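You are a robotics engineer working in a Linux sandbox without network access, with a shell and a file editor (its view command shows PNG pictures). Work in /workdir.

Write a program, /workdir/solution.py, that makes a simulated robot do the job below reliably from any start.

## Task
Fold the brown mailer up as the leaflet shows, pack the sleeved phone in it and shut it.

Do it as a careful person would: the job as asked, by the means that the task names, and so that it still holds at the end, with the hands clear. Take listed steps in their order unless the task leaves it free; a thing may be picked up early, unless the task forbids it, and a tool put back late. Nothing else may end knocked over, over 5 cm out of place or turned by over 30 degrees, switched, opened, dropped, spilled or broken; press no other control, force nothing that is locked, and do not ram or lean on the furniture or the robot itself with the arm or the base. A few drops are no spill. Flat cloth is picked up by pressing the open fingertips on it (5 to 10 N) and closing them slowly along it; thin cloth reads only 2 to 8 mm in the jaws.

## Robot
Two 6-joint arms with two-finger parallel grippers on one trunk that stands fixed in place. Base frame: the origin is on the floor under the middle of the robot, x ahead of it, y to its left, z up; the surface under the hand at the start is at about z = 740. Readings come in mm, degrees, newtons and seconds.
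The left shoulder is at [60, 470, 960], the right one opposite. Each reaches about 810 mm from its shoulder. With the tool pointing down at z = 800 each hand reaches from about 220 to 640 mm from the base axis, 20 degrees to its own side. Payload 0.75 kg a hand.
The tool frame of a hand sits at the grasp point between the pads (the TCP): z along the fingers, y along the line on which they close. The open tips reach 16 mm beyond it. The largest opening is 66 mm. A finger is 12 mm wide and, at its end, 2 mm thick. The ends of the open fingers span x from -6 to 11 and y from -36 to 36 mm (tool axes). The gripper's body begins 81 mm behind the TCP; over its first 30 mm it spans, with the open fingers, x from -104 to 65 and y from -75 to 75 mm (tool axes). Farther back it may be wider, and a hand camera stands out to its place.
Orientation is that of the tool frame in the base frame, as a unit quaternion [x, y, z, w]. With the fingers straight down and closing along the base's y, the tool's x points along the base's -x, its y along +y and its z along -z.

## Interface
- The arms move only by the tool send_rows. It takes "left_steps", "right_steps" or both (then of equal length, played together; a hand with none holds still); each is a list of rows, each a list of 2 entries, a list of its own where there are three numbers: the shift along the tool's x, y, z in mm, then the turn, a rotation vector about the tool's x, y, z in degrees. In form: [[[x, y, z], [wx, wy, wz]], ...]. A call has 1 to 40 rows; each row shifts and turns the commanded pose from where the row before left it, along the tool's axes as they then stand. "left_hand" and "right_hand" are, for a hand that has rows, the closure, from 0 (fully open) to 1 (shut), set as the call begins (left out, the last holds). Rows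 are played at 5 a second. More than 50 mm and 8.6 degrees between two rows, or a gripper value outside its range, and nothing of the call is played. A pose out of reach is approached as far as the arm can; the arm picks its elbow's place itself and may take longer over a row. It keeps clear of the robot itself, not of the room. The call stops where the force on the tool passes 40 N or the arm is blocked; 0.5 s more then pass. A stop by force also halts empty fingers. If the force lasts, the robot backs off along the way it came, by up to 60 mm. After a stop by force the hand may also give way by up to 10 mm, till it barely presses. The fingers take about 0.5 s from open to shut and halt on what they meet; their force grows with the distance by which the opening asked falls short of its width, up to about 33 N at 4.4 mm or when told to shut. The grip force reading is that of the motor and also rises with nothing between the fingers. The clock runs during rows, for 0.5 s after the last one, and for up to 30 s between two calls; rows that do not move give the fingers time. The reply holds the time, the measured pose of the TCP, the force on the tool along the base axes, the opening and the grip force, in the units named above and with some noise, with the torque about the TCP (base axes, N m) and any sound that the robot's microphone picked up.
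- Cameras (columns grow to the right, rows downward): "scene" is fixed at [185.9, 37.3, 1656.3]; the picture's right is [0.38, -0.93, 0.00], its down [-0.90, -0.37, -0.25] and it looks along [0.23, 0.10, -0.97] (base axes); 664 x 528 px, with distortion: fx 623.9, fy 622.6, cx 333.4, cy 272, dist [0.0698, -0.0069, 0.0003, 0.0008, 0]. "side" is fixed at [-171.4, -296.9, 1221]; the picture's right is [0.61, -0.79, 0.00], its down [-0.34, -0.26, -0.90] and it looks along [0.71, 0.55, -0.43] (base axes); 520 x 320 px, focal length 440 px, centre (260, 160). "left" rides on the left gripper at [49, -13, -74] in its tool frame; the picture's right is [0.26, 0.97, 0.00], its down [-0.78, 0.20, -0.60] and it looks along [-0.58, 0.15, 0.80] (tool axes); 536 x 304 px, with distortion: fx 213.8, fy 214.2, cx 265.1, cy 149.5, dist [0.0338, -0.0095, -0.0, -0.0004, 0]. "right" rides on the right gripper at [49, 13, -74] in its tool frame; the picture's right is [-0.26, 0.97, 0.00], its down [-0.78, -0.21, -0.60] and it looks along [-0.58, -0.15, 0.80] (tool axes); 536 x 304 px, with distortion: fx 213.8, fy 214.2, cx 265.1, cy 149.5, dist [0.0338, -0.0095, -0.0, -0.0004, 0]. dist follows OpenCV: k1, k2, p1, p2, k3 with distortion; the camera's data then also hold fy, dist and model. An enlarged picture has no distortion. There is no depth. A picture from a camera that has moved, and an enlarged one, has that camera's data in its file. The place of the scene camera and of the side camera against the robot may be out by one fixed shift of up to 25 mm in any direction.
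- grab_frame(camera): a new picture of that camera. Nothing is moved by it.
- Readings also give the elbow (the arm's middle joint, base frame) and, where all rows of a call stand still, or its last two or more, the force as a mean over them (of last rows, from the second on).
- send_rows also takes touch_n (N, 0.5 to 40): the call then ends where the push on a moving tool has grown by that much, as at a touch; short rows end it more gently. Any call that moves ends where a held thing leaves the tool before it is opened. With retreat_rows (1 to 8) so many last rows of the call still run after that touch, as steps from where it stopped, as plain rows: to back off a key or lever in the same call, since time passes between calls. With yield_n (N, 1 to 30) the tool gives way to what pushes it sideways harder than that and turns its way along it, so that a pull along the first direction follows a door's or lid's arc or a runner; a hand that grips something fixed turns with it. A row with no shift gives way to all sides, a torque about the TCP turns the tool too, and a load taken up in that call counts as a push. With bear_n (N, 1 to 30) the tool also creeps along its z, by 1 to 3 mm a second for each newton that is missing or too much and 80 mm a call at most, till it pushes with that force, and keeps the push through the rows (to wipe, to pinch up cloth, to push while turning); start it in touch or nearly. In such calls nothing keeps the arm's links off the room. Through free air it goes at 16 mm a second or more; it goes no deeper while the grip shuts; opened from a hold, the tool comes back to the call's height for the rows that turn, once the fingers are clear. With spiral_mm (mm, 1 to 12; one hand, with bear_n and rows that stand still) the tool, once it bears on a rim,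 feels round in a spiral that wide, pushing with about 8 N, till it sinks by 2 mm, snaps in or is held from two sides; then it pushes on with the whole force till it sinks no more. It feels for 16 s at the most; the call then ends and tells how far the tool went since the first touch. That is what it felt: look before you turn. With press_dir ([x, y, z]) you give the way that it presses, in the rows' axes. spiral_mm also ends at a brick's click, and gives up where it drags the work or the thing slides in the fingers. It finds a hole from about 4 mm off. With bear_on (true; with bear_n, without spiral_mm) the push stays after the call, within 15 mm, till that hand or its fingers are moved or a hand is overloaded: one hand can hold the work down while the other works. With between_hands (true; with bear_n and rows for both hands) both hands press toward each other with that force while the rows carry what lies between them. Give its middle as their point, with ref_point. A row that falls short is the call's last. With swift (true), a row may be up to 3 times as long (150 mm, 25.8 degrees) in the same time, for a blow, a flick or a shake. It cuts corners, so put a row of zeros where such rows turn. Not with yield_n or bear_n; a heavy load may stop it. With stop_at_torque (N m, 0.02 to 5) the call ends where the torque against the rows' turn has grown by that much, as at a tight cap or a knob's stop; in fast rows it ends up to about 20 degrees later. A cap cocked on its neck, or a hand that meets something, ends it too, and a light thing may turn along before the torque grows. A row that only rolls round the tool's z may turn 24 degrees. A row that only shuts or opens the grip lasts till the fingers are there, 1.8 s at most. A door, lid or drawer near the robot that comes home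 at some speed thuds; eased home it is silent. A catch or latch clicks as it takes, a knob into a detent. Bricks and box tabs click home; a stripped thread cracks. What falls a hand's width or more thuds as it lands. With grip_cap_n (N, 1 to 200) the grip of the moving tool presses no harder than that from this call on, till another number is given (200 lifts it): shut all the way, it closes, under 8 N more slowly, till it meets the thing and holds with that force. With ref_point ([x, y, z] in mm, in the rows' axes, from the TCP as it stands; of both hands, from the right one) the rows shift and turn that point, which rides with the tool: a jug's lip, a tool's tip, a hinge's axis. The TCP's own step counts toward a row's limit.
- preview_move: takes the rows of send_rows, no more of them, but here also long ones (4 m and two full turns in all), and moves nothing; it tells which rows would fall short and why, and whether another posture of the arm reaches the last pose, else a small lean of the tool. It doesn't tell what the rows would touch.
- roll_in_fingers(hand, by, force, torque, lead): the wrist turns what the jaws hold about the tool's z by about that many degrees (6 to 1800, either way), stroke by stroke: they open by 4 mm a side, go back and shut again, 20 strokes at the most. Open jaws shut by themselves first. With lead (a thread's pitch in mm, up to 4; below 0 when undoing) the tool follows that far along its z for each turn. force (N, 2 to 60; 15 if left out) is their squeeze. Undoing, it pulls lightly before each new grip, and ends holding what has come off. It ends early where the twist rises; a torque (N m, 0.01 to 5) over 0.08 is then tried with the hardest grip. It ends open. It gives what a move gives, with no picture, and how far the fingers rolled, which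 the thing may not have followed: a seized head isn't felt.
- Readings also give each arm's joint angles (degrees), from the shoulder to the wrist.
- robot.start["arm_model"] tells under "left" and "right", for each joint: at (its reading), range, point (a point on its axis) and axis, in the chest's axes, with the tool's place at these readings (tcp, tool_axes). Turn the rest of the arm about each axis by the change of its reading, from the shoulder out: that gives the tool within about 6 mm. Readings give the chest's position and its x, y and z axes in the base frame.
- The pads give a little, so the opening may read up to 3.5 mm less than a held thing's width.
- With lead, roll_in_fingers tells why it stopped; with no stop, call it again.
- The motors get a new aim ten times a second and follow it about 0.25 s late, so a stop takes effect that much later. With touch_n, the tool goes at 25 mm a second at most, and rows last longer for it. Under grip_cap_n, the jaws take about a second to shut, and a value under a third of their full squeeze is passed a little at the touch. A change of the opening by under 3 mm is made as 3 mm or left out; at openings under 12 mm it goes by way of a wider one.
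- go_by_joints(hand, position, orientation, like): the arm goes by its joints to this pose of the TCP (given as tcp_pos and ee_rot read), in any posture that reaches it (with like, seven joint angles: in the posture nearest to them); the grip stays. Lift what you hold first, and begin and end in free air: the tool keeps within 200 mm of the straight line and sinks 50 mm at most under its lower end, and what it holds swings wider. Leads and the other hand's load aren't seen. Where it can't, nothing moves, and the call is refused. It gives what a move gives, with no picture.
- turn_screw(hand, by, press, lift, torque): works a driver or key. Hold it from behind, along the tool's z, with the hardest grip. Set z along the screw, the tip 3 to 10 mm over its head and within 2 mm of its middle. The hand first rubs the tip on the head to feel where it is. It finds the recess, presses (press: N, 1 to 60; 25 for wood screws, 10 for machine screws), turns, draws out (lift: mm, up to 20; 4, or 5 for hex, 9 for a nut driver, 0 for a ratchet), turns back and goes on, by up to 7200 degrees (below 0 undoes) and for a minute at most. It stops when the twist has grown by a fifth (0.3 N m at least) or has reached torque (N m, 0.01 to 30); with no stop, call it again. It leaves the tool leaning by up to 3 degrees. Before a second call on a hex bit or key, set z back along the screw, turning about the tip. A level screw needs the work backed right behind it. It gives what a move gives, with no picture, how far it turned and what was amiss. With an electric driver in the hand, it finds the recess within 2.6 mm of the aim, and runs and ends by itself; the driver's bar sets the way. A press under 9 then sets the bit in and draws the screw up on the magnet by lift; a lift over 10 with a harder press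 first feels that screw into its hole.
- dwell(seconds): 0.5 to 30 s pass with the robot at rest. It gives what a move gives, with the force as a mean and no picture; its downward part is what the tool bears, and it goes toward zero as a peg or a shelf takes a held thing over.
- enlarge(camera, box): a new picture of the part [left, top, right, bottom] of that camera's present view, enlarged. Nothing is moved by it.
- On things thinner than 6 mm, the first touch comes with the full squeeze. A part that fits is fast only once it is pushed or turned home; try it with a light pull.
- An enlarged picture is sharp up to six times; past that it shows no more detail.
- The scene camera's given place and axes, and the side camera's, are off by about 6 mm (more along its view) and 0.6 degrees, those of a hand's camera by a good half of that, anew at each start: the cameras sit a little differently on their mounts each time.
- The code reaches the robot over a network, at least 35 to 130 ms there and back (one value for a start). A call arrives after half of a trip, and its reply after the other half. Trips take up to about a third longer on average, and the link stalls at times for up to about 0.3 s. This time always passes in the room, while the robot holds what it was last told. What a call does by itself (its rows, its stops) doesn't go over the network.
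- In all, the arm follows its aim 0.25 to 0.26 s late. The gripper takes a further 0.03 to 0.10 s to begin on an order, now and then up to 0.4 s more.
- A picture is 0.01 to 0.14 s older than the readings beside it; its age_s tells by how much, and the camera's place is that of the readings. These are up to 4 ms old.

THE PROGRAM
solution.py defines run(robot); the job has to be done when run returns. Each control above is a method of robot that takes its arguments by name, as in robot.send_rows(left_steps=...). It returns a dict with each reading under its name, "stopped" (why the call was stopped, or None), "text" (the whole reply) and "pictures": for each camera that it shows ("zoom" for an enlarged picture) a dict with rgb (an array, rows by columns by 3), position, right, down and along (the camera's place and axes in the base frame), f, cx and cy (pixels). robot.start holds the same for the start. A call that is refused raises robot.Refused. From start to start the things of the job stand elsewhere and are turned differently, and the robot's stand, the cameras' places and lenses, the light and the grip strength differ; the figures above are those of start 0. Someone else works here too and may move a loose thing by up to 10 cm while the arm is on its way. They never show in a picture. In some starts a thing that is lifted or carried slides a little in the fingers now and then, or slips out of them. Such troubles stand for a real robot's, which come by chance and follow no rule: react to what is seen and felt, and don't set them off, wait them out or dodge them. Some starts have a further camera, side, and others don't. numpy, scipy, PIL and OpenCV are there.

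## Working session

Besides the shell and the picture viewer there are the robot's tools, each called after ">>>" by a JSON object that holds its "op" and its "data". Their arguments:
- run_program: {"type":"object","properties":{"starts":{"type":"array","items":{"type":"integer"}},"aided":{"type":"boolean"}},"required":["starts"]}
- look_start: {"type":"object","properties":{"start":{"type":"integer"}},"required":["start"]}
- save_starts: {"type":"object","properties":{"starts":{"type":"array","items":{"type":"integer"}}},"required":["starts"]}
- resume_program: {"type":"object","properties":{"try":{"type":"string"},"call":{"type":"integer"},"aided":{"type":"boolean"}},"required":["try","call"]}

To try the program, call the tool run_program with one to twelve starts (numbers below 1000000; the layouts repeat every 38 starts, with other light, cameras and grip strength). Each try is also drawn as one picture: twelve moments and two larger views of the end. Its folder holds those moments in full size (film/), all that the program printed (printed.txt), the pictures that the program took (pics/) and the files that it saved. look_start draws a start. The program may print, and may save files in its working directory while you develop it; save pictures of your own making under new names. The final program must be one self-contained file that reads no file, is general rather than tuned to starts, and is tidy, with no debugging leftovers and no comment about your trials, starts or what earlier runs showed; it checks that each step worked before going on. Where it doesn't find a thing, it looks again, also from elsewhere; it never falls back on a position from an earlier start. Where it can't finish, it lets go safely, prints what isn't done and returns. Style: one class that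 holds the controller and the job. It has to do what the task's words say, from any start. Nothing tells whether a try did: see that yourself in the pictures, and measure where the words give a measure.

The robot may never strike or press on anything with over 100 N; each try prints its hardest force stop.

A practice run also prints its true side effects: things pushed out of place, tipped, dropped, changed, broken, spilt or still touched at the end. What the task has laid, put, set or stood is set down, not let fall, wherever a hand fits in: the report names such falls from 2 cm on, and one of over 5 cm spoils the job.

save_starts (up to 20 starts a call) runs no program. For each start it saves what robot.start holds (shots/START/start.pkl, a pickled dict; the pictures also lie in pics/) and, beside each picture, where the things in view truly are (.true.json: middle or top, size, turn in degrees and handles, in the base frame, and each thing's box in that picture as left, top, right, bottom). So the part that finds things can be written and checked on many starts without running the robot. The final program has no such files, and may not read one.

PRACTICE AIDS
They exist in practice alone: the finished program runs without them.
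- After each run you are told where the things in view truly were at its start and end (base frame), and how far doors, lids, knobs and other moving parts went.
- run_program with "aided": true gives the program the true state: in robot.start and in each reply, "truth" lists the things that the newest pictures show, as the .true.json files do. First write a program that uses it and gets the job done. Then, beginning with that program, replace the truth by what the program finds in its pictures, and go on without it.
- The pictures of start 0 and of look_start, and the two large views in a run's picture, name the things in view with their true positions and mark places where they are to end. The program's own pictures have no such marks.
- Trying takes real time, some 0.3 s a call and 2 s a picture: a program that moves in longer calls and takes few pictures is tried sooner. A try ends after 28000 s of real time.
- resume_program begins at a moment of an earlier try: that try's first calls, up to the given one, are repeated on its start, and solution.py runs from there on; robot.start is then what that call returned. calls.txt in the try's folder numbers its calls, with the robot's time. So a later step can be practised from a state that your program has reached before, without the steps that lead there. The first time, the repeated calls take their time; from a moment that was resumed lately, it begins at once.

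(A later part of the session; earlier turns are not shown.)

```bash
cd /workdir; ls; wc -l src/*.py dev/*.py
```

```text
dev
leaf.png
m0.png
m1.png
m2.png
montage.py
ortho.png
pics
runs
shots
solution.py
src
start0
v.png
v2.png
view
   260 src/a_base.py
   214 src/b_vision.py
   189 src/c_motion.py
   130 src/d_look.py
   266 src/e_ops.py
   115 src/f_lid.py
   188 src/g_job.py
     4 src/z_tail.py
    82 dev/arm.py
    43 dev/cal.py
    45 dev/chk.py
   128 dev/core.py
    86 dev/dj.py
    68 dev/dry.py
    21 dev/exp14.py
    14 dev/exp15_survey.py
    26 dev/exp19.py
    22 dev/exp23.py
    20 dev/exp25.py
    17 dev/geom.py
  1362 dev/job.py
    86 dev/lib.py
    38 dev/model.py
    23 dev/opt.py
    15 dev/plot.py
    42 dev/pnp.py
     4 dev/sheet.py
     8 dev/t1.py
     6 dev/t2.py
    21 dev/t3.py
    52 dev/t4.py
     8 dev/t5.py
    27 dev/t_c.py
    18 dev/t_col.py
    13 dev/t_find.py
     7 dev/t_fk.py
    19 dev/t_fr.py
     8 dev/t_fr2.py
    21 dev/t_fr3.py
    14 dev/t_g.py
    13 dev/t_h.py
    23 dev/t_id.py
    10 dev/t_lay.py
    18 dev/t_out.py
     8 dev/t_v.py
  3802 total
```

```bash
cd /workdir; cat src/a_base.py
```

```text
"""Fold the brown mailer, pack the sleeved phone in it and shut it.

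Lengths are in mm, angles in degrees and forces in N. The mailer's frame has its
origin under the middle of the base panel, x along its length and y toward the lid.
"""
import math
import re
from types import SimpleNamespace

import cv2
import numpy as np
from scipy.optimize import least_squares
from scipy.spatial.transform import Rotation

inv = np.linalg.inv
norm = np.linalg.norm


# ---------------------------------------------------------------- geometry

def sin(a):
    return np.sin(np.radians(a))


def cos(a):
    return np.cos(np.radians(a))


def wrap(a):
    return (a + 180) % 360 - 180


def rot(x=0., y=0., z=0.):
    """Rotation matrix of a rotation vector."""
    angle = math.sqrt(x * x + y * y + z * z)
    if angle < 1e-9:
        return np.eye(3)
    k = np.array([[0, -z, y], [z, 0, -x], [-y, x, 0]]) / angle
    return np.eye(3) + sin(angle) * k + (1 - cos(angle)) * k @ k


def rotvec(matrix):
    return np.degrees(Rotation.from_matrix(matrix).as_rotvec())


def pose(position=(0, 0, 0), turn=np.eye(3)):
    result = np.eye(4)
    result[:3, :3], result[:3, 3] = turn, position
    return result


def apply(frame, points):
    return np.asarray(points, float) @ frame[:3, :3].T + frame[:3, 3]


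def on_table(x, y, yaw):
    return pose((x, y, TABLE), rot(z=yaw))


def yaw_of(frame):
    return math.degrees(math.atan2(frame[1, 0], frame[0, 0]))


def near(frame, other, mm, degrees):
    return norm(frame[:2, 3] - other[:2, 3]) <= mm and abs(wrap(yaw_of(frame) - yaw_of(other))) <= degrees


def steps(first, last, size):
    """Evenly spaced values after `first` up to `last`, at most `size` apart."""
    return np.linspace(first, last, max(1, math.ceil(abs(last - first) / size)) + 1)[1:]


def between(start, end, mm=8, degrees=3):
    """Poses on the table that lead evenly from one to another, both included."""
    shift, turn = end[:2, 3] - start[:2, 3], wrap(yaw_of(end) - yaw_of(start))
    count = math.ceil(max(1, norm(shift) / mm, abs(turn) / degrees))
    return [on_table(*(start[:2, 3] + shift * t), yaw_of(start) + turn * t) for t in np.linspace(0, 1, count + 1)]


# ---------------------------------------------------------------- the arms

TABLE = 740.
HANDS = ('left', 'right')
SIDE = {'left': 1, 'right': -1}
OTHER = {'left': 'right', 'right': 'left'}
OPEN = 66.
TIP = np.array([3.5, 0, 16])
JOINT_RANGE = np.array([[-175, 175], [-104, 71], [2, 178], [-175, 175], [11, 126], [-175, 175]])
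JOINT_STIFFNESS = np.radians([150, 265, 240, 70, 82, 50])   # N m per degree
# Outer corners of the gripper's rail and cameras, in the tool frame.
GRIPPER = np.array([(x, side * y, z) for x, y, z in ((-35, 75, -81), (25, 75, -81), (-104, 23, -89), (65, 25, -74),
                                                      (22, 45, -64), (30, 30, -200)) for side in (-1, 1)])
SLAB = (182, 845)                                           # front and top of the room that the robot's stand takes
SURVEY = ((40, 80, 0), (50, 80, -70), (10, 65, 0), (60, 55, -50), (105, 55, -30), (90, 55, 40), (60, 60, 100))
CAMERA_MOUNT = {'left': pose((48.7, -12.85, -73.7), rot(-31.14, -23.96, 72.43)),
                'right': pose((48.7, 12.85, -73.7), rot(-25.67, -33.37, 100.79))}


class Trouble(Exception):
    """A move was stopped or cannot be made."""


def links(hand, q):
    """Frames of the six joints and of the tool."""
    s = SIDE[hand]
    frames = [pose((60, 470 * s, 960), rot(z=-s * q[0]))]
    for shift, turn in (((0, 0, 0), rot(y=q[1])), ((59.55, 0, 300), rot(y=q[2] - 90)),
                        ((200, 0, 0), rot(x=-s * q[3])), ((100, 0, 0), rot(y=q[4])),
                        ((100, 0, 0), rot(x=-s * q[5])), ((99.7, 0, 0), rot(y=90))):
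        frames.append(frames[-1] @ pose(shift, turn))
    return frames


def tool_pose(hand, q):
    return links(hand, q)[-1]


def joints_for(hand, target):
    """Joint angles for a tool pose, with the wrist bent downward."""
    s = SIDE[hand]
    upper, slant = math.hypot(59.55, 300), math.degrees(math.atan2(59.55, 300))
    wrist = target[:3, 3] - 199.7 * target[:3, 2] - (60, 470 * s, 960)
    out, far = math.hypot(*wrist[:2]), norm(wrist)
    spread = (upper ** 2 + far ** 2 - 300 ** 2) / (2 * upper * far)
    if spread > 1:
        raise Trouble(f'the {hand} hand cannot reach so far')
    up = math.atan2(wrist[2], out) + math.acos(spread)
    q1 = -s * math.degrees(math.atan2(wrist[1], wrist[0]))
    q2 = 90 - math.degrees(up) - slant
    q3 = 90 - q2 - math.degrees(math.atan2(wrist[2] - upper * math.sin(up), out - upper * math.cos(up)))
    r = (rot(z=-s * q1) @ rot(y=q2 + q3 - 90)).T @ target[:3, :3] @ rot(y=-90)
    return np.array([q1, q2, q3, -s * math.degrees(math.atan2(r[1, 0], -r[2, 0])),
                     math.degrees(math.acos(np.clip(r[0, 0], -1, 1))),
                     -s * math.degrees(math.atan2(r[0, 1], r[0, 2]))])


def leeway(q):
    """Distance of the nearest joint from the end of its range."""
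    return min((q - JOINT_RANGE[:, 0]).min(), (JOINT_RANGE[:, 1] - q).min())


def overdrive(hand, q, heading, force, point):
    """How far to command each joint beyond q to beat sag and friction and to push with a force."""
    frames, s = links(hand, q), SIDE[hand]
    elbow, wrist = (math.hypot(*(frames[i][:2, 3] - frames[0][:2, 3])) / 1000 for i in (2, 4))
    sag = np.array([0, .21 + .25 * elbow + 2.3 * wrist, .21 + .37 * (wrist - elbow), 0, .02, 0])
    friction = np.array([.15, .61 + 1.84 * elbow + .2 * wrist, .41, .14, .17, .17])
    contact = apply(frames[-1], point)
    torque = [sign * np.cross(frame[:3, axis], contact - frame[:3, 3]) @ force / 1000
              for frame, axis, sign in zip(frames, (2, 1, 1, 0, 1, 0), (-s, 1, 1, -s, 1, -s))]
    return heading * friction - sag + torque / JOINT_STIFFNESS


def aim(azimuth, dip, roll=0.):
    """Tool axes with the fingers along an azimuth, dipped below level; at roll 0 the jaws are level."""
    return rot(z=azimuth) @ rot(y=dip - 90) @ np.diag([-1., 1, -1]) @ rot(z=roll)


def upright(hand, position, heading, lean):
    """Tool axes with the fingers down, leant so that they point away from the shoulder."""
    away = np.asarray(position[:2]) - (60, 470 * SIDE[hand])
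    away = away * lean / norm(away)
    return rot(away[1], -away[0]) @ aim(heading, 90)


def leaning(x, y, heading):
    """Tool axes with the fingers down and the wrist leant toward x and y by so many degrees."""
    return rot(-y, x) @ aim(heading, 90)


def facing(position, target, roll):
    """Tool pose that has a target in the free half of its camera's picture."""
    x, y, z = np.asarray(target) - position
    return place(position, aim(math.degrees(math.atan2(y, x)), math.degrees(math.atan2(-z, math.hypot(x, y))), roll) @ rot(y=18))


def place(position, axes, point=TIP):
    """Tool pose that brings a point of the tool to a position."""
    return pose(np.asarray(position, float) - axes @ point, axes)


def fingertip(finger, opening, back=0.):
    """Point on the pad of a finger (+1 or -1 along the tool's y), `back` mm from its end."""
    return np.array([3.5, finger * opening / 2, 16 - back])


def touching(frame, spot, axes, finger=0, opening=0):
    """Tool pose that has one finger, or else the shut fingers, touch a panel's outer face at a spot."""
    halves = (0, finger) if finger else (-1, 1)
    corners = np.array([(x, half * thick, z) for xs, thick, z in (((-6, 6), 2, 0), ((-13.5, 9), 11, -22))
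                        for x in xs for half in halves])
    depth = (corners @ axes.T @ frame[:3, 2]).max()
    return place(apply(frame, spot) - depth * frame[:3, 2], axes, fingertip(finger, opening))


def line(start, end, mm, degrees):
    """Tool poses that take the fingertips straight from one pose to another."""
    turn = rotvec(end[:3, :3] @ start[:3, :3].T)
    first, last = apply(start, TIP), apply(end, TIP)
    count = max(1, math.ceil(norm(last - first) / mm), math.ceil(norm(turn) / degrees))
    return [place(first + (last - first) * t, rot(*turn * t) @ start[:3, :3]) for t in steps(0, count, 1) / count]


# ---------------------------------------------------------------- the mailer

CARD = 2.8
MID = CARD / 2
BLANK_MIDDLE = np.array([0, 43, 0])


def mirrored(half):
    return half + [(-x, y) for x, y in half[::-1] if x]


def die_cut():
    """For each panel: its parent, a point on its crease, the crease's axis and its flat outline."""
    ear = [(90, 56.4), (135.5, 56.6), (139.2, 60.6), (139.2, 81), (114.3, 95.2), (90, 96.8)]
    inner = [(145.1, 51.2), (187.3, 48.3), (187.3, 38.5), (190.1, 36.7), (190.1, 19.5), (187.3, 17.7)]
    wing = [(82, 101.3), (87.7, 102.4), (93.7, 106), (99.6, 112.3), (105.6, 121), (111.5, 132.3),
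            (117.5, 145.8), (117.5, 184.5), (82, 196.8)]
    across = lambda half: half + [(x, -y) for x, y in half[::-1]]
    panels = {
        'base': (None, None, None, mirrored([(93.2, -54), (93.2, 54)])),
        'front': ('base', (0, -54), (-1, 0),
                  mirrored([(0, -88.3), (5.4, -89.7), (9.4, -93.6), (10.8, -99), (90, -99), (90, -54)])),
        'back': ('base', (0, 54), (1, 0), mirrored([(90, 54), (90, 99)])),
        'lid': ('back', (0, 99), (1, 0), mirrored([(82, 99), (82, 203.5)])),
        'tuck': ('lid', (0, 203.5), (1, 0),
                 mirrored([(77.2, 203.5), (77.2, 220.5), (75.5, 229), (70.8, 236), (63.6, 240.8), (55.2, 242.5)]))}
    for hand in HANDS:
        s = -SIDE[hand]
        for name, parent, crease, outline in (
                ('outer', 'base', 93.2, across([(93.2, 54), (98.5, 55.3), (138.2, 55.3)])),
                ('top', f'{hand} outer', 138.2, across([(138.2, 51.2), (145.1, 51.2)])),
                ('inner', f'{hand} top', 145.1, across(inner)),
                ('front ear', 'front', 90, [(x, -y) for x, y in ear]),
                ('back ear', 'back', 90, ear),
                ('wing', 'lid', 82, wing)):
            panels[f'{hand} {name}'] = (parent, (s * crease, 0), (0, -s), [(s * x, y) for x, y in outline])
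    return panels


PANELS = die_cut()


def panel_frames(box, angles):
    """Frames that carry each panel from the flat blank to its place."""
    frames = {'base': box}
    for name, (parent, crease, axis, _) in PANELS.items():
        if parent:
            turn = rot(axis[0] * angles.get(name, 0), axis[1] * angles.get(name, 0))
            pivot = np.array([*crease, MID])
            frames[name] = frames[parent] @ pose(pivot - turn @ pivot, turn)
    return frames


def span(lengths, angles):
    """End of a chain of panels, as inward distance from its first crease and height."""
    slopes = np.cumsum(angles)
    return np.array([-np.dot(lengths, cos(slopes)), MID + np.dot(lengths, sin(slopes))])
```

```bash
cd /workdir; cat src/c_motion.py
```

```text
class MailerJob:
    """The controller of both arms and the job that they do."""

    def __init__(self, robot):
        self.robot = robot
        self.reply = robot.start
        self.zero = {h: np.zeros(6) for h in HANDS}       # true joint angles minus their readings
        self.mount = dict(CAMERA_MOUNT)
        self.command, self.goal, self.heading, self.force = {}, {}, {}, {}
        self.contact = {h: TIP for h in HANDS}            # the point of each tool that pushes
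        self.opening = {h: OPEN for h in HANDS}
        self.gate = {h: None for h in HANDS}              # where a hand at work came in
        for hand in HANDS:
            self.adopt(hand)
        self.scene_frame, self.surveys = None, []
        self.far = 520.                                   # where the leaflet stands
        self.box = self.tray = self.tray_place = self.phone = None
        self.angle = dict.fromkeys(PANELS, 0.)

    # ------------------------------------------------------------ moving the arms

    def read_pose(self, hand):
        return pose(self.reply[hand + '_tcp_pos'], Rotation.from_quat(self.reply[hand + '_ee_rot']).as_matrix())

    def joints(self, hand):
        return joints_for(hand, self.read_pose(hand)) + self.zero[hand]

    def where(self, hand):
        """The true pose of a tool."""
        return tool_pose(hand, self.joints(hand))

    def wanted(self, hand):
        return tool_pose(hand, self.goal[hand])

    def adopt(self, hand):
        """Take the measured pose as the commanded one."""
        self.command[hand], self.goal[hand] = self.read_pose(hand), self.joints(hand)
        self.heading[hand], self.force[hand] = np.zeros(6), np.zeros(3)

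    def solve(self, hand, target):
        q = joints_for(hand, target)
        if leeway(q) < 0:
            raise Trouble(f'a joint of the {hand} arm would pass its range')
        return q

    def room(self, hand, poses):
        """How far some tool poses keep from the ends of the joints' ranges, the stand and the leaflet."""
        least = np.inf
        for target in poses:
            x, _, z = apply(target, GRIPPER).T
            clear = min(np.maximum(x - SLAB[0], z - SLAB[1]).min(), (self.far + .5 * (z - TABLE) - x).min())
            try:
                least = min(least, leeway(joints_for(hand, target)), clear / 2)
            except Trouble:
                return -99
        return least

    def commands(self, hand, path, forces=None):
        """The poses to command for a path of joint angles, pushing with the given forces (base axes)."""
        poses = []
        for q, force in zip(path, forces or [self.force[hand]] * len(path)):
            if abs(q - self.goal[hand]).max() > 60:
                raise Trouble(f'the {hand} wrist would flip')
            self.heading[hand] = np.clip(self.heading[hand] + (q - self.goal[hand]) / .04, -1, 1)
            self.goal[hand], self.force[hand] = q, np.asarray(force, float)
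            extra = overdrive(hand, q, self.heading[hand], self.force[hand], self.contact[hand])
            poses.append(tool_pose(hand, q - self.zero[hand] + extra))
        return poses

    def send(self, commands, loaded=False, **options):
        """Play equally long lists of commanded poses for one hand or both. Card that slides
        out of the jaws ends a call; unless the hand is loaded, the move then goes on."""
        todo = [dict(zip(commands, poses)) for poses in zip(*commands.values())]
        while todo:
            rows, origin = {hand: [] for hand in todo[0]}, []
            for index, poses in enumerate(todo):
                changes = [inv(self.command[hand]) @ poses[hand] for hand in poses]
                parts = max(math.ceil(max(norm(c[:3, 3]) / 49, norm(rotvec(c[:3, :3])) / 8.5, 1)) for c in changes)
                if len(origin) + parts > 40:
                    break
                origin += [index] * parts
                for (hand, target), change in zip(poses.items(), changes):
                    shift, turn = change[:3, 3] / parts, rotvec(change[:3, :3]) / parts
                    rows[hand] += [[(rot(*turn * i).T @ shift).tolist(), turn.tolist()] for i in range(parts)]
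                    self.command[hand] = target
            self.reply = self.robot.send_rows(**{hand + '_steps': rows[hand] for hand in rows}, **options)
            cause = self.reply['stopped'] or next((key for key in self.reply if 'out of reach' in key), None)
            if not cause:
                todo = todo[origin[-1] + 1:]
            elif 'left the tool' in cause and not loaded:
                row = re.search(r'row (\d+)', cause)
                done = origin[min(int(row[1]), len(origin)) - 1] if row else origin[-1]
                todo = [{**self.command, **poses} for poses in todo[done:]]
                self.command = {hand: self.read_pose(hand) for hand in HANDS}
            else:
                for hand in HANDS:
                    self.adopt(hand)
                raise Trouble(cause)

    def play(self, hand, path, forces=None, grip=None, **options):
        """Go through joint angles, one a row."""
        if grip is not None:
            options[hand + '_hand'] = 1 - grip / OPEN
            self.opening[hand] = grip
        self.send({hand: self.commands(hand, path, forces)}, **options)

    def follow(self, hand, poses, forces=None, **options):
        """Go through tool poses and let the arm settle at the last."""
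        path = [self.solve(hand, target) for target in poses]
        self.play(hand, path + path[-1:], forces and list(forces) + list(forces)[-1:], **options)

    def glide(self, hand, target, mm=25, degrees=7, **options):
        self.follow(hand, line(self.wanted(hand), target, mm, degrees), **options)

    def shift(self, hand, vector, mm=25, **options):
        self.glide(hand, pose(vector) @ self.wanted(hand), mm, **options)

    def stay(self, hand, rows=4, force=None, **options):
        """Keep the pose while the force changes or the fingers move."""
        before = self.force[hand]
        after = before if force is None else np.array(force, float)
        self.play(hand, [self.goal[hand]] * rows, [before + (after - before) * min(1, (i + 1) / 3) for i in range(rows)], **options)

    def swing(self, hand, target, **options):
        """Go to a pose by the joints, through free air."""
        start, end = self.goal[hand], self.solve(hand, target)
        count = max(1, math.ceil((abs(end - start) / (6, 6, 6, 10, 8, 12)).max()))
        path = [start + (end - start) * t for t in steps(0, count, 1) / count] + [end]
        self.play(hand, path, [np.zeros(3)] * len(path), **options)

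    def jump(self, hand, target):
        """Go to a pose by the robot's own joint move, which also sets the command anew."""
        q = self.solve(hand, target)
        command = tool_pose(hand, q - self.zero[hand])
        self.reply = self.robot.go_by_joints(
            hand=hand, position=command[:3, 3].tolist(),
            orientation=Rotation.from_matrix(command[:3, :3]).as_quat().tolist(),
            like=np.insert(q - self.zero[hand], 2, 0).tolist())
        self.adopt(hand)
        self.command[hand], self.goal[hand] = command, q

    def wait(self, seconds):
        self.reply = self.robot.dwell(seconds=seconds)

    def rest_pose(self, hand):
        return facing(np.array([240., 300 * SIDE[hand], 950]), (365, 0, 780), 0)

    def enter(self, hand, target, opening, out=120, up=80):
        """Come to a pose near the work from above and from the hand's own side."""
        self.gate[hand] = gate = pose((0, out * SIDE[hand], up)) @ target
        self.swing(hand, gate, grip=opening)
        self.glide(hand, target)

    def leave(self, hand, up=0):
        """Lift off the work, go out the way the hand came in, and rest."""
        if up:
            self.stay(hand, 3, force=(0, 0, 0))
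            self.shift(hand, (0, 0, up), 12)
        if self.gate[hand] is not None:
            self.glide(hand, self.gate[hand])
            self.gate[hand] = None
        self.contact[hand] = TIP
        self.swing(hand, self.rest_pose(hand))
        self.jump(hand, self.rest_pose(hand))

    def withdraw(self):
        """Let go, draw both hands back along their fingers and rest them."""
        for hand in sorted(HANDS, key=lambda hand: -self.where(hand)[2, 3]):
            self.gate[hand] = None
            if norm(self.where(hand)[:3, 3] - self.rest_pose(hand)[:3, 3]) < 25:
                continue
            try:
                self.goal[hand] = self.joints(hand)
                self.stay(hand, force=(0, 0, 0), grip=min(OPEN, self.reply[hand + '_opening'] + 12), grip_cap_n=200)
                self.shift(hand, -50 * self.wanted(hand)[:3, 2], 10)
                self.shift(hand, (0, 90 * SIDE[hand], 70))
            except (Trouble, self.robot.Refused) as trouble:
                print(f'drawing the {hand} hand back: {trouble}')
            self.jump(hand, self.rest_pose(hand))
            self.contact[hand] = TIP

    def press(self, hand, target, force):
        """Set the fingertips down where a pose has them touch, and bear on that surface."""
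        self.glide(hand, pose((0, 0, 6)) @ target, 10)
        self.glide(hand, pose((0, 0, -2)) @ target, 2)
        self.goal[hand] = self.joints(hand)
        self.stay(hand, force=(0, 0, -force))
```

```bash
cd /workdir; cat src/e_ops.py
```

```text
    # ------------------------------------------------------------ handling the mailer

    def at(self, position, axes, point=TIP):
        """Tool pose from a position and axes in the mailer's frame."""
        return self.box @ place(position, axes, point)

    def along(self, vector):
        return self.box[:3, :3] @ np.asarray(vector, float)

    def hold(self, hand, x, y, axes, opening=OPEN, force=14, up=50, z=CARD):
        """Hold the card down with both fingertips."""
        corners = [np.array([u, v * (opening / 2 + 2), 16]) for u in (-2.5, 9.5) for v in (-1, 1)]
        low = min((axes @ corner)[2] for corner in corners)
        self.contact[hand] = np.mean([corner for corner in corners if (axes @ corner)[2] < low + .1], axis=0)
        target = self.at((x, y, z), axes, self.contact[hand])
        self.enter(hand, pose((0, 0, up)) @ target, opening)
        self.press(hand, target, force)

    def route(self, goal):
        """Poses that turn the mailer about its middle on its way to a goal, and keep it off the leaflet."""
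        def overreach(box):
            x, _, z = apply(box, outline).T
            return (x - .5 * (z - TABLE) - self.far + 12).max()

        outline, middle = np.vstack(mailer_solids(self.angle)), pose(BLANK_MIDDLE)
        allowed = max(0, overreach(self.box), overreach(goal))
        poses = [p @ inv(middle) for p in between(self.box @ middle, goal @ middle)]
        return [pose((-max(0, overreach(p) - allowed), 0, 0)) @ p for p in poses]

    def finger_track(self, hand, spot, route):
        """Tool poses that keep the fingertips on a spot of the mailer along a route, and the room they leave."""
        def track(lean, boxes):
            places = [(apply(box, spot), wrap(yaw_of(box) - yaw_of(route[len(route) // 2]))) for box in boxes]
            return [place(position, upright(hand, position, heading, lean)) for position, heading in places]

        probes = [route[i] for i in np.linspace(0, len(route) - 1, 4).astype(int)]
        room, lean = max(((min(12, self.room(hand, track(lean, probes))), lean) for lean in (8, 16, 26, 36)), key=lambda way: way[0])
        return (lambda: track(lean, route)), room

    def slide_blank(self, goal):
        """Drag the flat blank with both hands toward a goal, as far as one hold allows."""
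        inside = cv2.erode(np.uint8(BLANK > 0), np.ones((57, 57), np.uint8), borderValue=0)
        spots = [(x, y, CARD) for x in range(-168, 169, 28) for y in range(-84, 226, 28) if inside[2 * (y + BLANK_CORNER[1]), 2 * (x + BLANK_CORNER[0])]]
        whole, turn = self.route(goal), abs(wrap(yaw_of(goal) - yaw_of(self.box)))
        for part in np.array([1, .7, .4, .2]) * min(1, 75 / max(1, turn)):
            route = whole[:max(2, round(part * len(whole)))]
            middle = route[len(route) // 2]
            free = {hand: [spot for spot in spots if self.finger_track(hand, spot, route)[1] > 5] for hand in HANDS}
            pairs = [(apply(middle, left) - apply(middle, right), left, right) for left in free['left'] for right in free['right']]
            pairs = [(min(gap[1], 280) - .5 * abs(gap[0]), left, right) for gap, left, right in pairs if gap[1] > 200]
            if pairs:
                return self.drag(dict(zip(HANDS, max(pairs)[1:])), route)
        spots = [spot for spot in spots if self.finger_track('left', spot, whole)[1] > 5]
        if not spots:
            raise Trouble('the blank is out of reach')
        shifted = pose(apply(goal, BLANK_MIDDLE) - apply(self.box, BLANK_MIDDLE)) @ self.box
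        self.drag({'left': min(spots, key=lambda spot: norm(spot - BLANK_MIDDLE))}, self.route(shifted))

    def drag(self, spots, route, force=7):
        """Press on the mailer at a spot for each hand, and slide it through the poses of a route."""
        tracks = {hand: self.finger_track(hand, spot, route)[0]() for hand, spot in spots.items()}
        for hand in spots:
            self.contact[hand] = TIP
            self.enter(hand, pose((0, 0, 30)) @ tracks[hand][0], 12, out=50, up=60)
            self.press(hand, tracks[hand][0], force)
        commands = {}
        for hand in spots:
            height = pose((0, 0, self.wanted(hand)[2, 3] - tracks[hand][0][2, 3]))
            poses = [height @ target for target in tracks[hand]]
            moves = np.diff([p[:3, 3] for p in poses], axis=0)
            forces = [force * (.6 * move / max(1, norm(move)) - (0, 0, 1)) for move in moves]
            path = [self.solve(hand, p) for p in poses[1:]]
            commands[hand] = self.commands(hand, path + path[-1:] * 3, forces + forces[-1:] * 2 + [(0, 0, -force)])
        self.send(commands)
        self.dbg('dragged', 'left'); self.dbg('dragged', 'right')
        for hand in spots:
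            self.gate[hand] = pose((0, 50 * SIDE[hand], 90)) @ self.wanted(hand)
            self.leave(hand, up=25)

    def flap_tool(self, crease, inward, roll):
        """For a flap on a crease: a function from (inward distance, height, dip, finger point) to a tool
        pose with the jaws across the crease, and the sign of the outer finger."""
        axis = np.array([cos(inward), sin(inward), 0])
        outer = -np.sign(aim(inward, 90, roll)[:, 1] @ axis)
        return (lambda a, z, dip, point: self.at(np.array([*crease, z]) + a * axis, aim(inward, dip, roll), point)), outer

    def pry(self, hand, crease, inward, roll, reach, angles):
        """Pinch a flat flap between its edge and a fingertip on its crease, and tip it up off the table."""
        tool, outer = self.flap_tool(crease, inward, roll)
        opening = reach + 7
        self.contact[hand] = inner = fingertip(-outer, opening)
        level = -math.degrees(CARD / opening)
        start = tool(1.5, CARD, 90 + level, inner)
        self.enter(hand, pose((0, 0, 30)) @ start, opening, out=60)
        self.press(hand, start, 16)
        self.dbg('pressed', hand)
        self.stay(hand, 7, force=self.along((3 * cos(inward), 3 * sin(inward), -20)), grip=reach - 12, grip_cap_n=10.5)
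        self.dbg('pinched', hand)
        width = self.reply[hand + '_opening']
        if width < reach - 8:
            raise Trouble('the fingers missed the edge of the flap')
        pivot = apply(self.wanted(hand), fingertip(-outer, width))
        tilt = lambda a: place(pivot, tool(0, 0, 90 + a, TIP)[:3, :3], fingertip(-outer, width))
        last = level
        for angle in angles:
            ahead = [a for a in steps(last, angle + level, 1) if self.room(hand, [tilt(a)]) > 1]
            if ahead and self.reply[hand + '_gripper_force'] > 3:
                self.follow(hand, [tilt(a) for a in ahead])
                self.dbg('lifted', hand)
                self.wait(5)
                last = ahead[-1]
        self.dbg('held', hand)
        self.follow(hand, [tilt(a) for a in steps(last, last / 2, 2)])
        self.goal[hand] = self.joints(hand)
        self.stay(hand, 3, force=(0, 0, -2))
        self.stay(hand, 3, force=(0, 0, 3), grip=opening, grip_cap_n=200)
        self.force[hand] = np.zeros(3)
        self.shift(hand, -40 * self.wanted(hand)[:3, 2], 10)
        self.leave(hand)

    def bend(self, hand, poses, forces, calls, **options):
        """Follow poses against a load, in several calls, and make up for the arm's give after each."""
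        extra = np.zeros(3)
        for part in np.array_split(np.arange(len(poses)), calls):
            self.follow(hand, [pose(extra) @ poses[i] for i in part], [forces[i] for i in part], **options)
            point = self.contact[hand]
            extra = np.clip(extra + .7 * (apply(poses[part[-1]], point) - apply(self.where(hand), point)), -10, 10)
            self.dbg('bend', hand)
        return extra

    def raise_flap(self, hand, crease, inward, axes, edge, first, last, force, opening=30, overlap=7):
        """Get a finger behind the edge of a flap and carry the flap round its crease."""
        way = np.array([cos(inward), sin(inward), 0])
        outer = -np.sign(axes[:, 1] @ (way + (0, 0, 1)))
        dip = math.degrees(math.atan2(-outer * axes[:, 1] @ way, -outer * axes[2, 1]))
        self.contact[hand] = point = fingertip(outer, opening)

        def at(angle):
            slope = max(angle, dip)
            a, z = edge(angle) - MID * np.array([sin(angle), cos(angle)])
            tip = min(overlap, (z - 4.5) / sin(dip))
            return self.at(np.array([*crease, z - tip * sin(slope)]) + (a + tip * cos(slope)) * way, axes, point)

        start, axis = at(first), self.along(way)
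        size = max(3, 250 / norm(edge(0)))
        self.enter(hand, pose(-40 * axis + (0, 0, 15 + overlap)) @ start, opening, out=30)
        self.glide(hand, pose(-40 * axis + (0, 0, 7)) @ start, 8)
        way_in = line(self.wanted(hand), start, 4, 1)
        self.bend(hand, way_in, [np.zeros(3)] * len(way_in), 3, touch_n=20)
        self.dbg('under', hand)
        angles = steps(first, last, size)
        forces = [force * min(1, (a - first) / 12) * (sin(a) * axis + (0, 0, cos(a))) for a in angles]
        extra = self.bend(hand, [at(a) for a in angles], forces, 4)
        self.follow(hand, [pose(extra) @ at(last)])
        self.wait(12)
        self.dbg('held', hand)
        angles = steps(last, max(first, .5 * last), size)
        self.follow(hand, [at(a) for a in angles], [np.zeros(3)] * len(angles))
        self.shift(hand, -15 * axis + (0, 0, 10))
        self.dbg('off', hand)
        self.shift(hand, (0, 0, 15 + overlap))
        self.gate[hand] = pose((0, 60 * SIDE[hand], 60)) @ self.wanted(hand)
        self.leave(hand)

    def carry(self, hand, spot, azimuth, route, squeeze=15, opening=30):
        """Take a thing by a wall, at a spot in its frame, and slide it through the poses of a route."""
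        def tool(thing, heading, lean):
            position = apply(thing, spot)
            return place(position, upright(hand, position, yaw_of(thing) + heading, lean))

        heading, lean = max(((azimuth + turn, lean) for lean in (0, 6, 12) for turn in (0, 180)),
                            key=lambda way: min(12, self.room(hand, [tool(thing, *way) for thing in route])))
        self.enter(hand, pose((0, 0, 50)) @ tool(route[0], heading, lean), opening, out=60, up=50)
        self.glide(hand, tool(route[0], heading, lean), 10)
        self.stay(hand, 7, grip=0, grip_cap_n=squeeze)
        self.dbg('gripped', hand)
        self.follow(hand, [tool(thing, heading, lean) for thing in route])
        self.stay(hand, 4, grip=opening - 6, grip_cap_n=200)
        self.shift(hand, (0, 0, 50), 12)
        self.gate[hand] = pose((0, 80 * SIDE[hand], 50)) @ self.wanted(hand)
        self.leave(hand)

    def frame(self, name, **angles):
        """The frame of a panel, with some creases at other angles than they now have."""
        return panel_frames(self.box, {**self.angle, **angles})[name]

    def push_round(self, hand, name, spot, axes, last, force, finger=0, opening=0):
        """Push a flap round its crease, past where it is to stand, and let it spring back."""
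        def at(angle):
            return touching(self.frame(name, **{name: angle}), spot, self.box[:3, :3] @ axes(angle), finger, opening)

        first = self.angle[name]
        start = at(first - 17)
        self.contact[hand] = fingertip(finger, opening)
        self.enter(hand, pose(-45 * start[:3, 2]) @ start, opening, out=60, up=50)
        self.glide(hand, start, 10)
        angles = steps(first - 17, last, 6)
        forces = [force * np.clip((a - first) / 30, 0, 1) * self.frame(name, **{name: a})[:3, 2] for a in angles]
        extra = self.bend(hand, [at(a) for a in angles], forces, 4)
        self.follow(hand, [pose(extra) @ at(last)])
        self.wait(10)
        self.dbg('held', hand)
        angles = steps(last, .47 * last, 6)
        self.follow(hand, [at(a) for a in angles], [np.zeros(3)] * len(angles))
        self.shift(hand, -45 * self.wanted(hand)[:3, 2])
        self.dbg('off', hand)
        self.gate[hand] = pose((0, 60 * SIDE[hand], 50)) @ self.wanted(hand)
        self.leave(hand)

    def fold_front_ear(self, hand):
        """Straddle the ear and push it low down, so that the wall is not tipped in and the ear does not dig in."""
        s = -SIDE[hand]
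        axes = lambda a: leaning(s * np.interp(a, (10, 80), (0, 8)), np.interp(a, (50, 120), (-6, 0)),
                                 -90 - s * np.interp(a, (10, 80), (90, 0)))
        self.push_round(hand, f'{hand} front ear', (s * 128, -65, 0), axes, 147, 2, s, 24)

    def fold_back_ear(self, hand):
        s = -SIDE[hand]
        axes = lambda a: leaning(s * 44, np.interp(a, (100, 150), (0, -10)), -90)
        self.push_round(hand, f'{hand} back ear', (s * 128, 70, 0), axes, 148, 2)

    def roll_over(self, hand):
        """Roll the top of a side flap over the ears, pinch the double wall and push its tabs home."""
        s = -SIDE[hand]
        inward = self.along((-s, 0, 0))
        inner = np.sign(leaning(0, 0, -90)[0, 1] * -s)
        loose = [self.angle[f'{hand} {name}'] for name in ('outer', 'top', 'inner')]
        first = sum(loose)

        def touch(total):
            shape = [np.interp(total, (first, 200, 270), (a, b, 90)) for a, b in zip(loose, (90, 63, 47))]
            a, z = span((45, 6.9, np.interp(total, (215, 245), (26, 38))), shape) - MID * np.array([sin(total), cos(total)])
            return np.array([s * (93.2 - a), -8, z])

        def at(total, lean, opening):
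            return self.at(touch(total), leaning(s * lean, 0, -90), fingertip(inner, opening))

        start = at(first, 22, 48)
        self.contact[hand] = fingertip(inner, 48)
        self.enter(hand, pose(-22 * inward + (0, 0, 30)) @ start, 48, out=30, up=40)
        self.glide(hand, pose(-22 * inward) @ start, 8)
        self.glide(hand, start, 6)
        angles = steps(first, 200, 6)
        push = lambda a: 4.5 * min(1, (a - first) / 70) * (sin(a) * inward + (0, 0, cos(a)))
        self.bend(hand, [at(a, 22, 48) for a in angles], [push(a) for a in angles], 3)
        for total, lean, down in ((200, 20, 4), (215, 16, 5), (230, 10, 7), (245, 3, 7)):
            opening = (94.6 - abs(touch(total)[0])) / cos(lean)
            self.force[hand] = np.array([0., 0, -down])
            self.glide(hand, at(total, lean, opening), 3, 2, grip=opening + 2)
            self.dbg(f'roll {total}', hand)
        self.contact[hand] = TIP
        self.force[hand] = np.array([0., 0, -4])
        self.glide(hand, self.at((s * 89.8, -8, 9), leaning(0, 0, -90)), 3, 2, grip=0)
        self.stay(hand, 4)
        self.dbg('pinched', hand)
        self.goal[hand] = self.joints(hand)
        self.stay(hand, 4, force=(0, 0, 0), grip=26)
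        self.shift(hand, (0, 0, 55), 12)
        top = self.at((s * 87.5, -2, 49.5), leaning(s * 14, 0, -90))
        self.glide(hand, pose((0, 0, 15)) @ top, grip=0)
        self.press(hand, top, 14)
        self.stay(hand, 6, force=(0, 0, -26))
        self.dbg('pressed', hand)
        self.gate[hand] = pose((0, 80 * SIDE[hand], 60)) @ top
        self.leave(hand, up=20)
```

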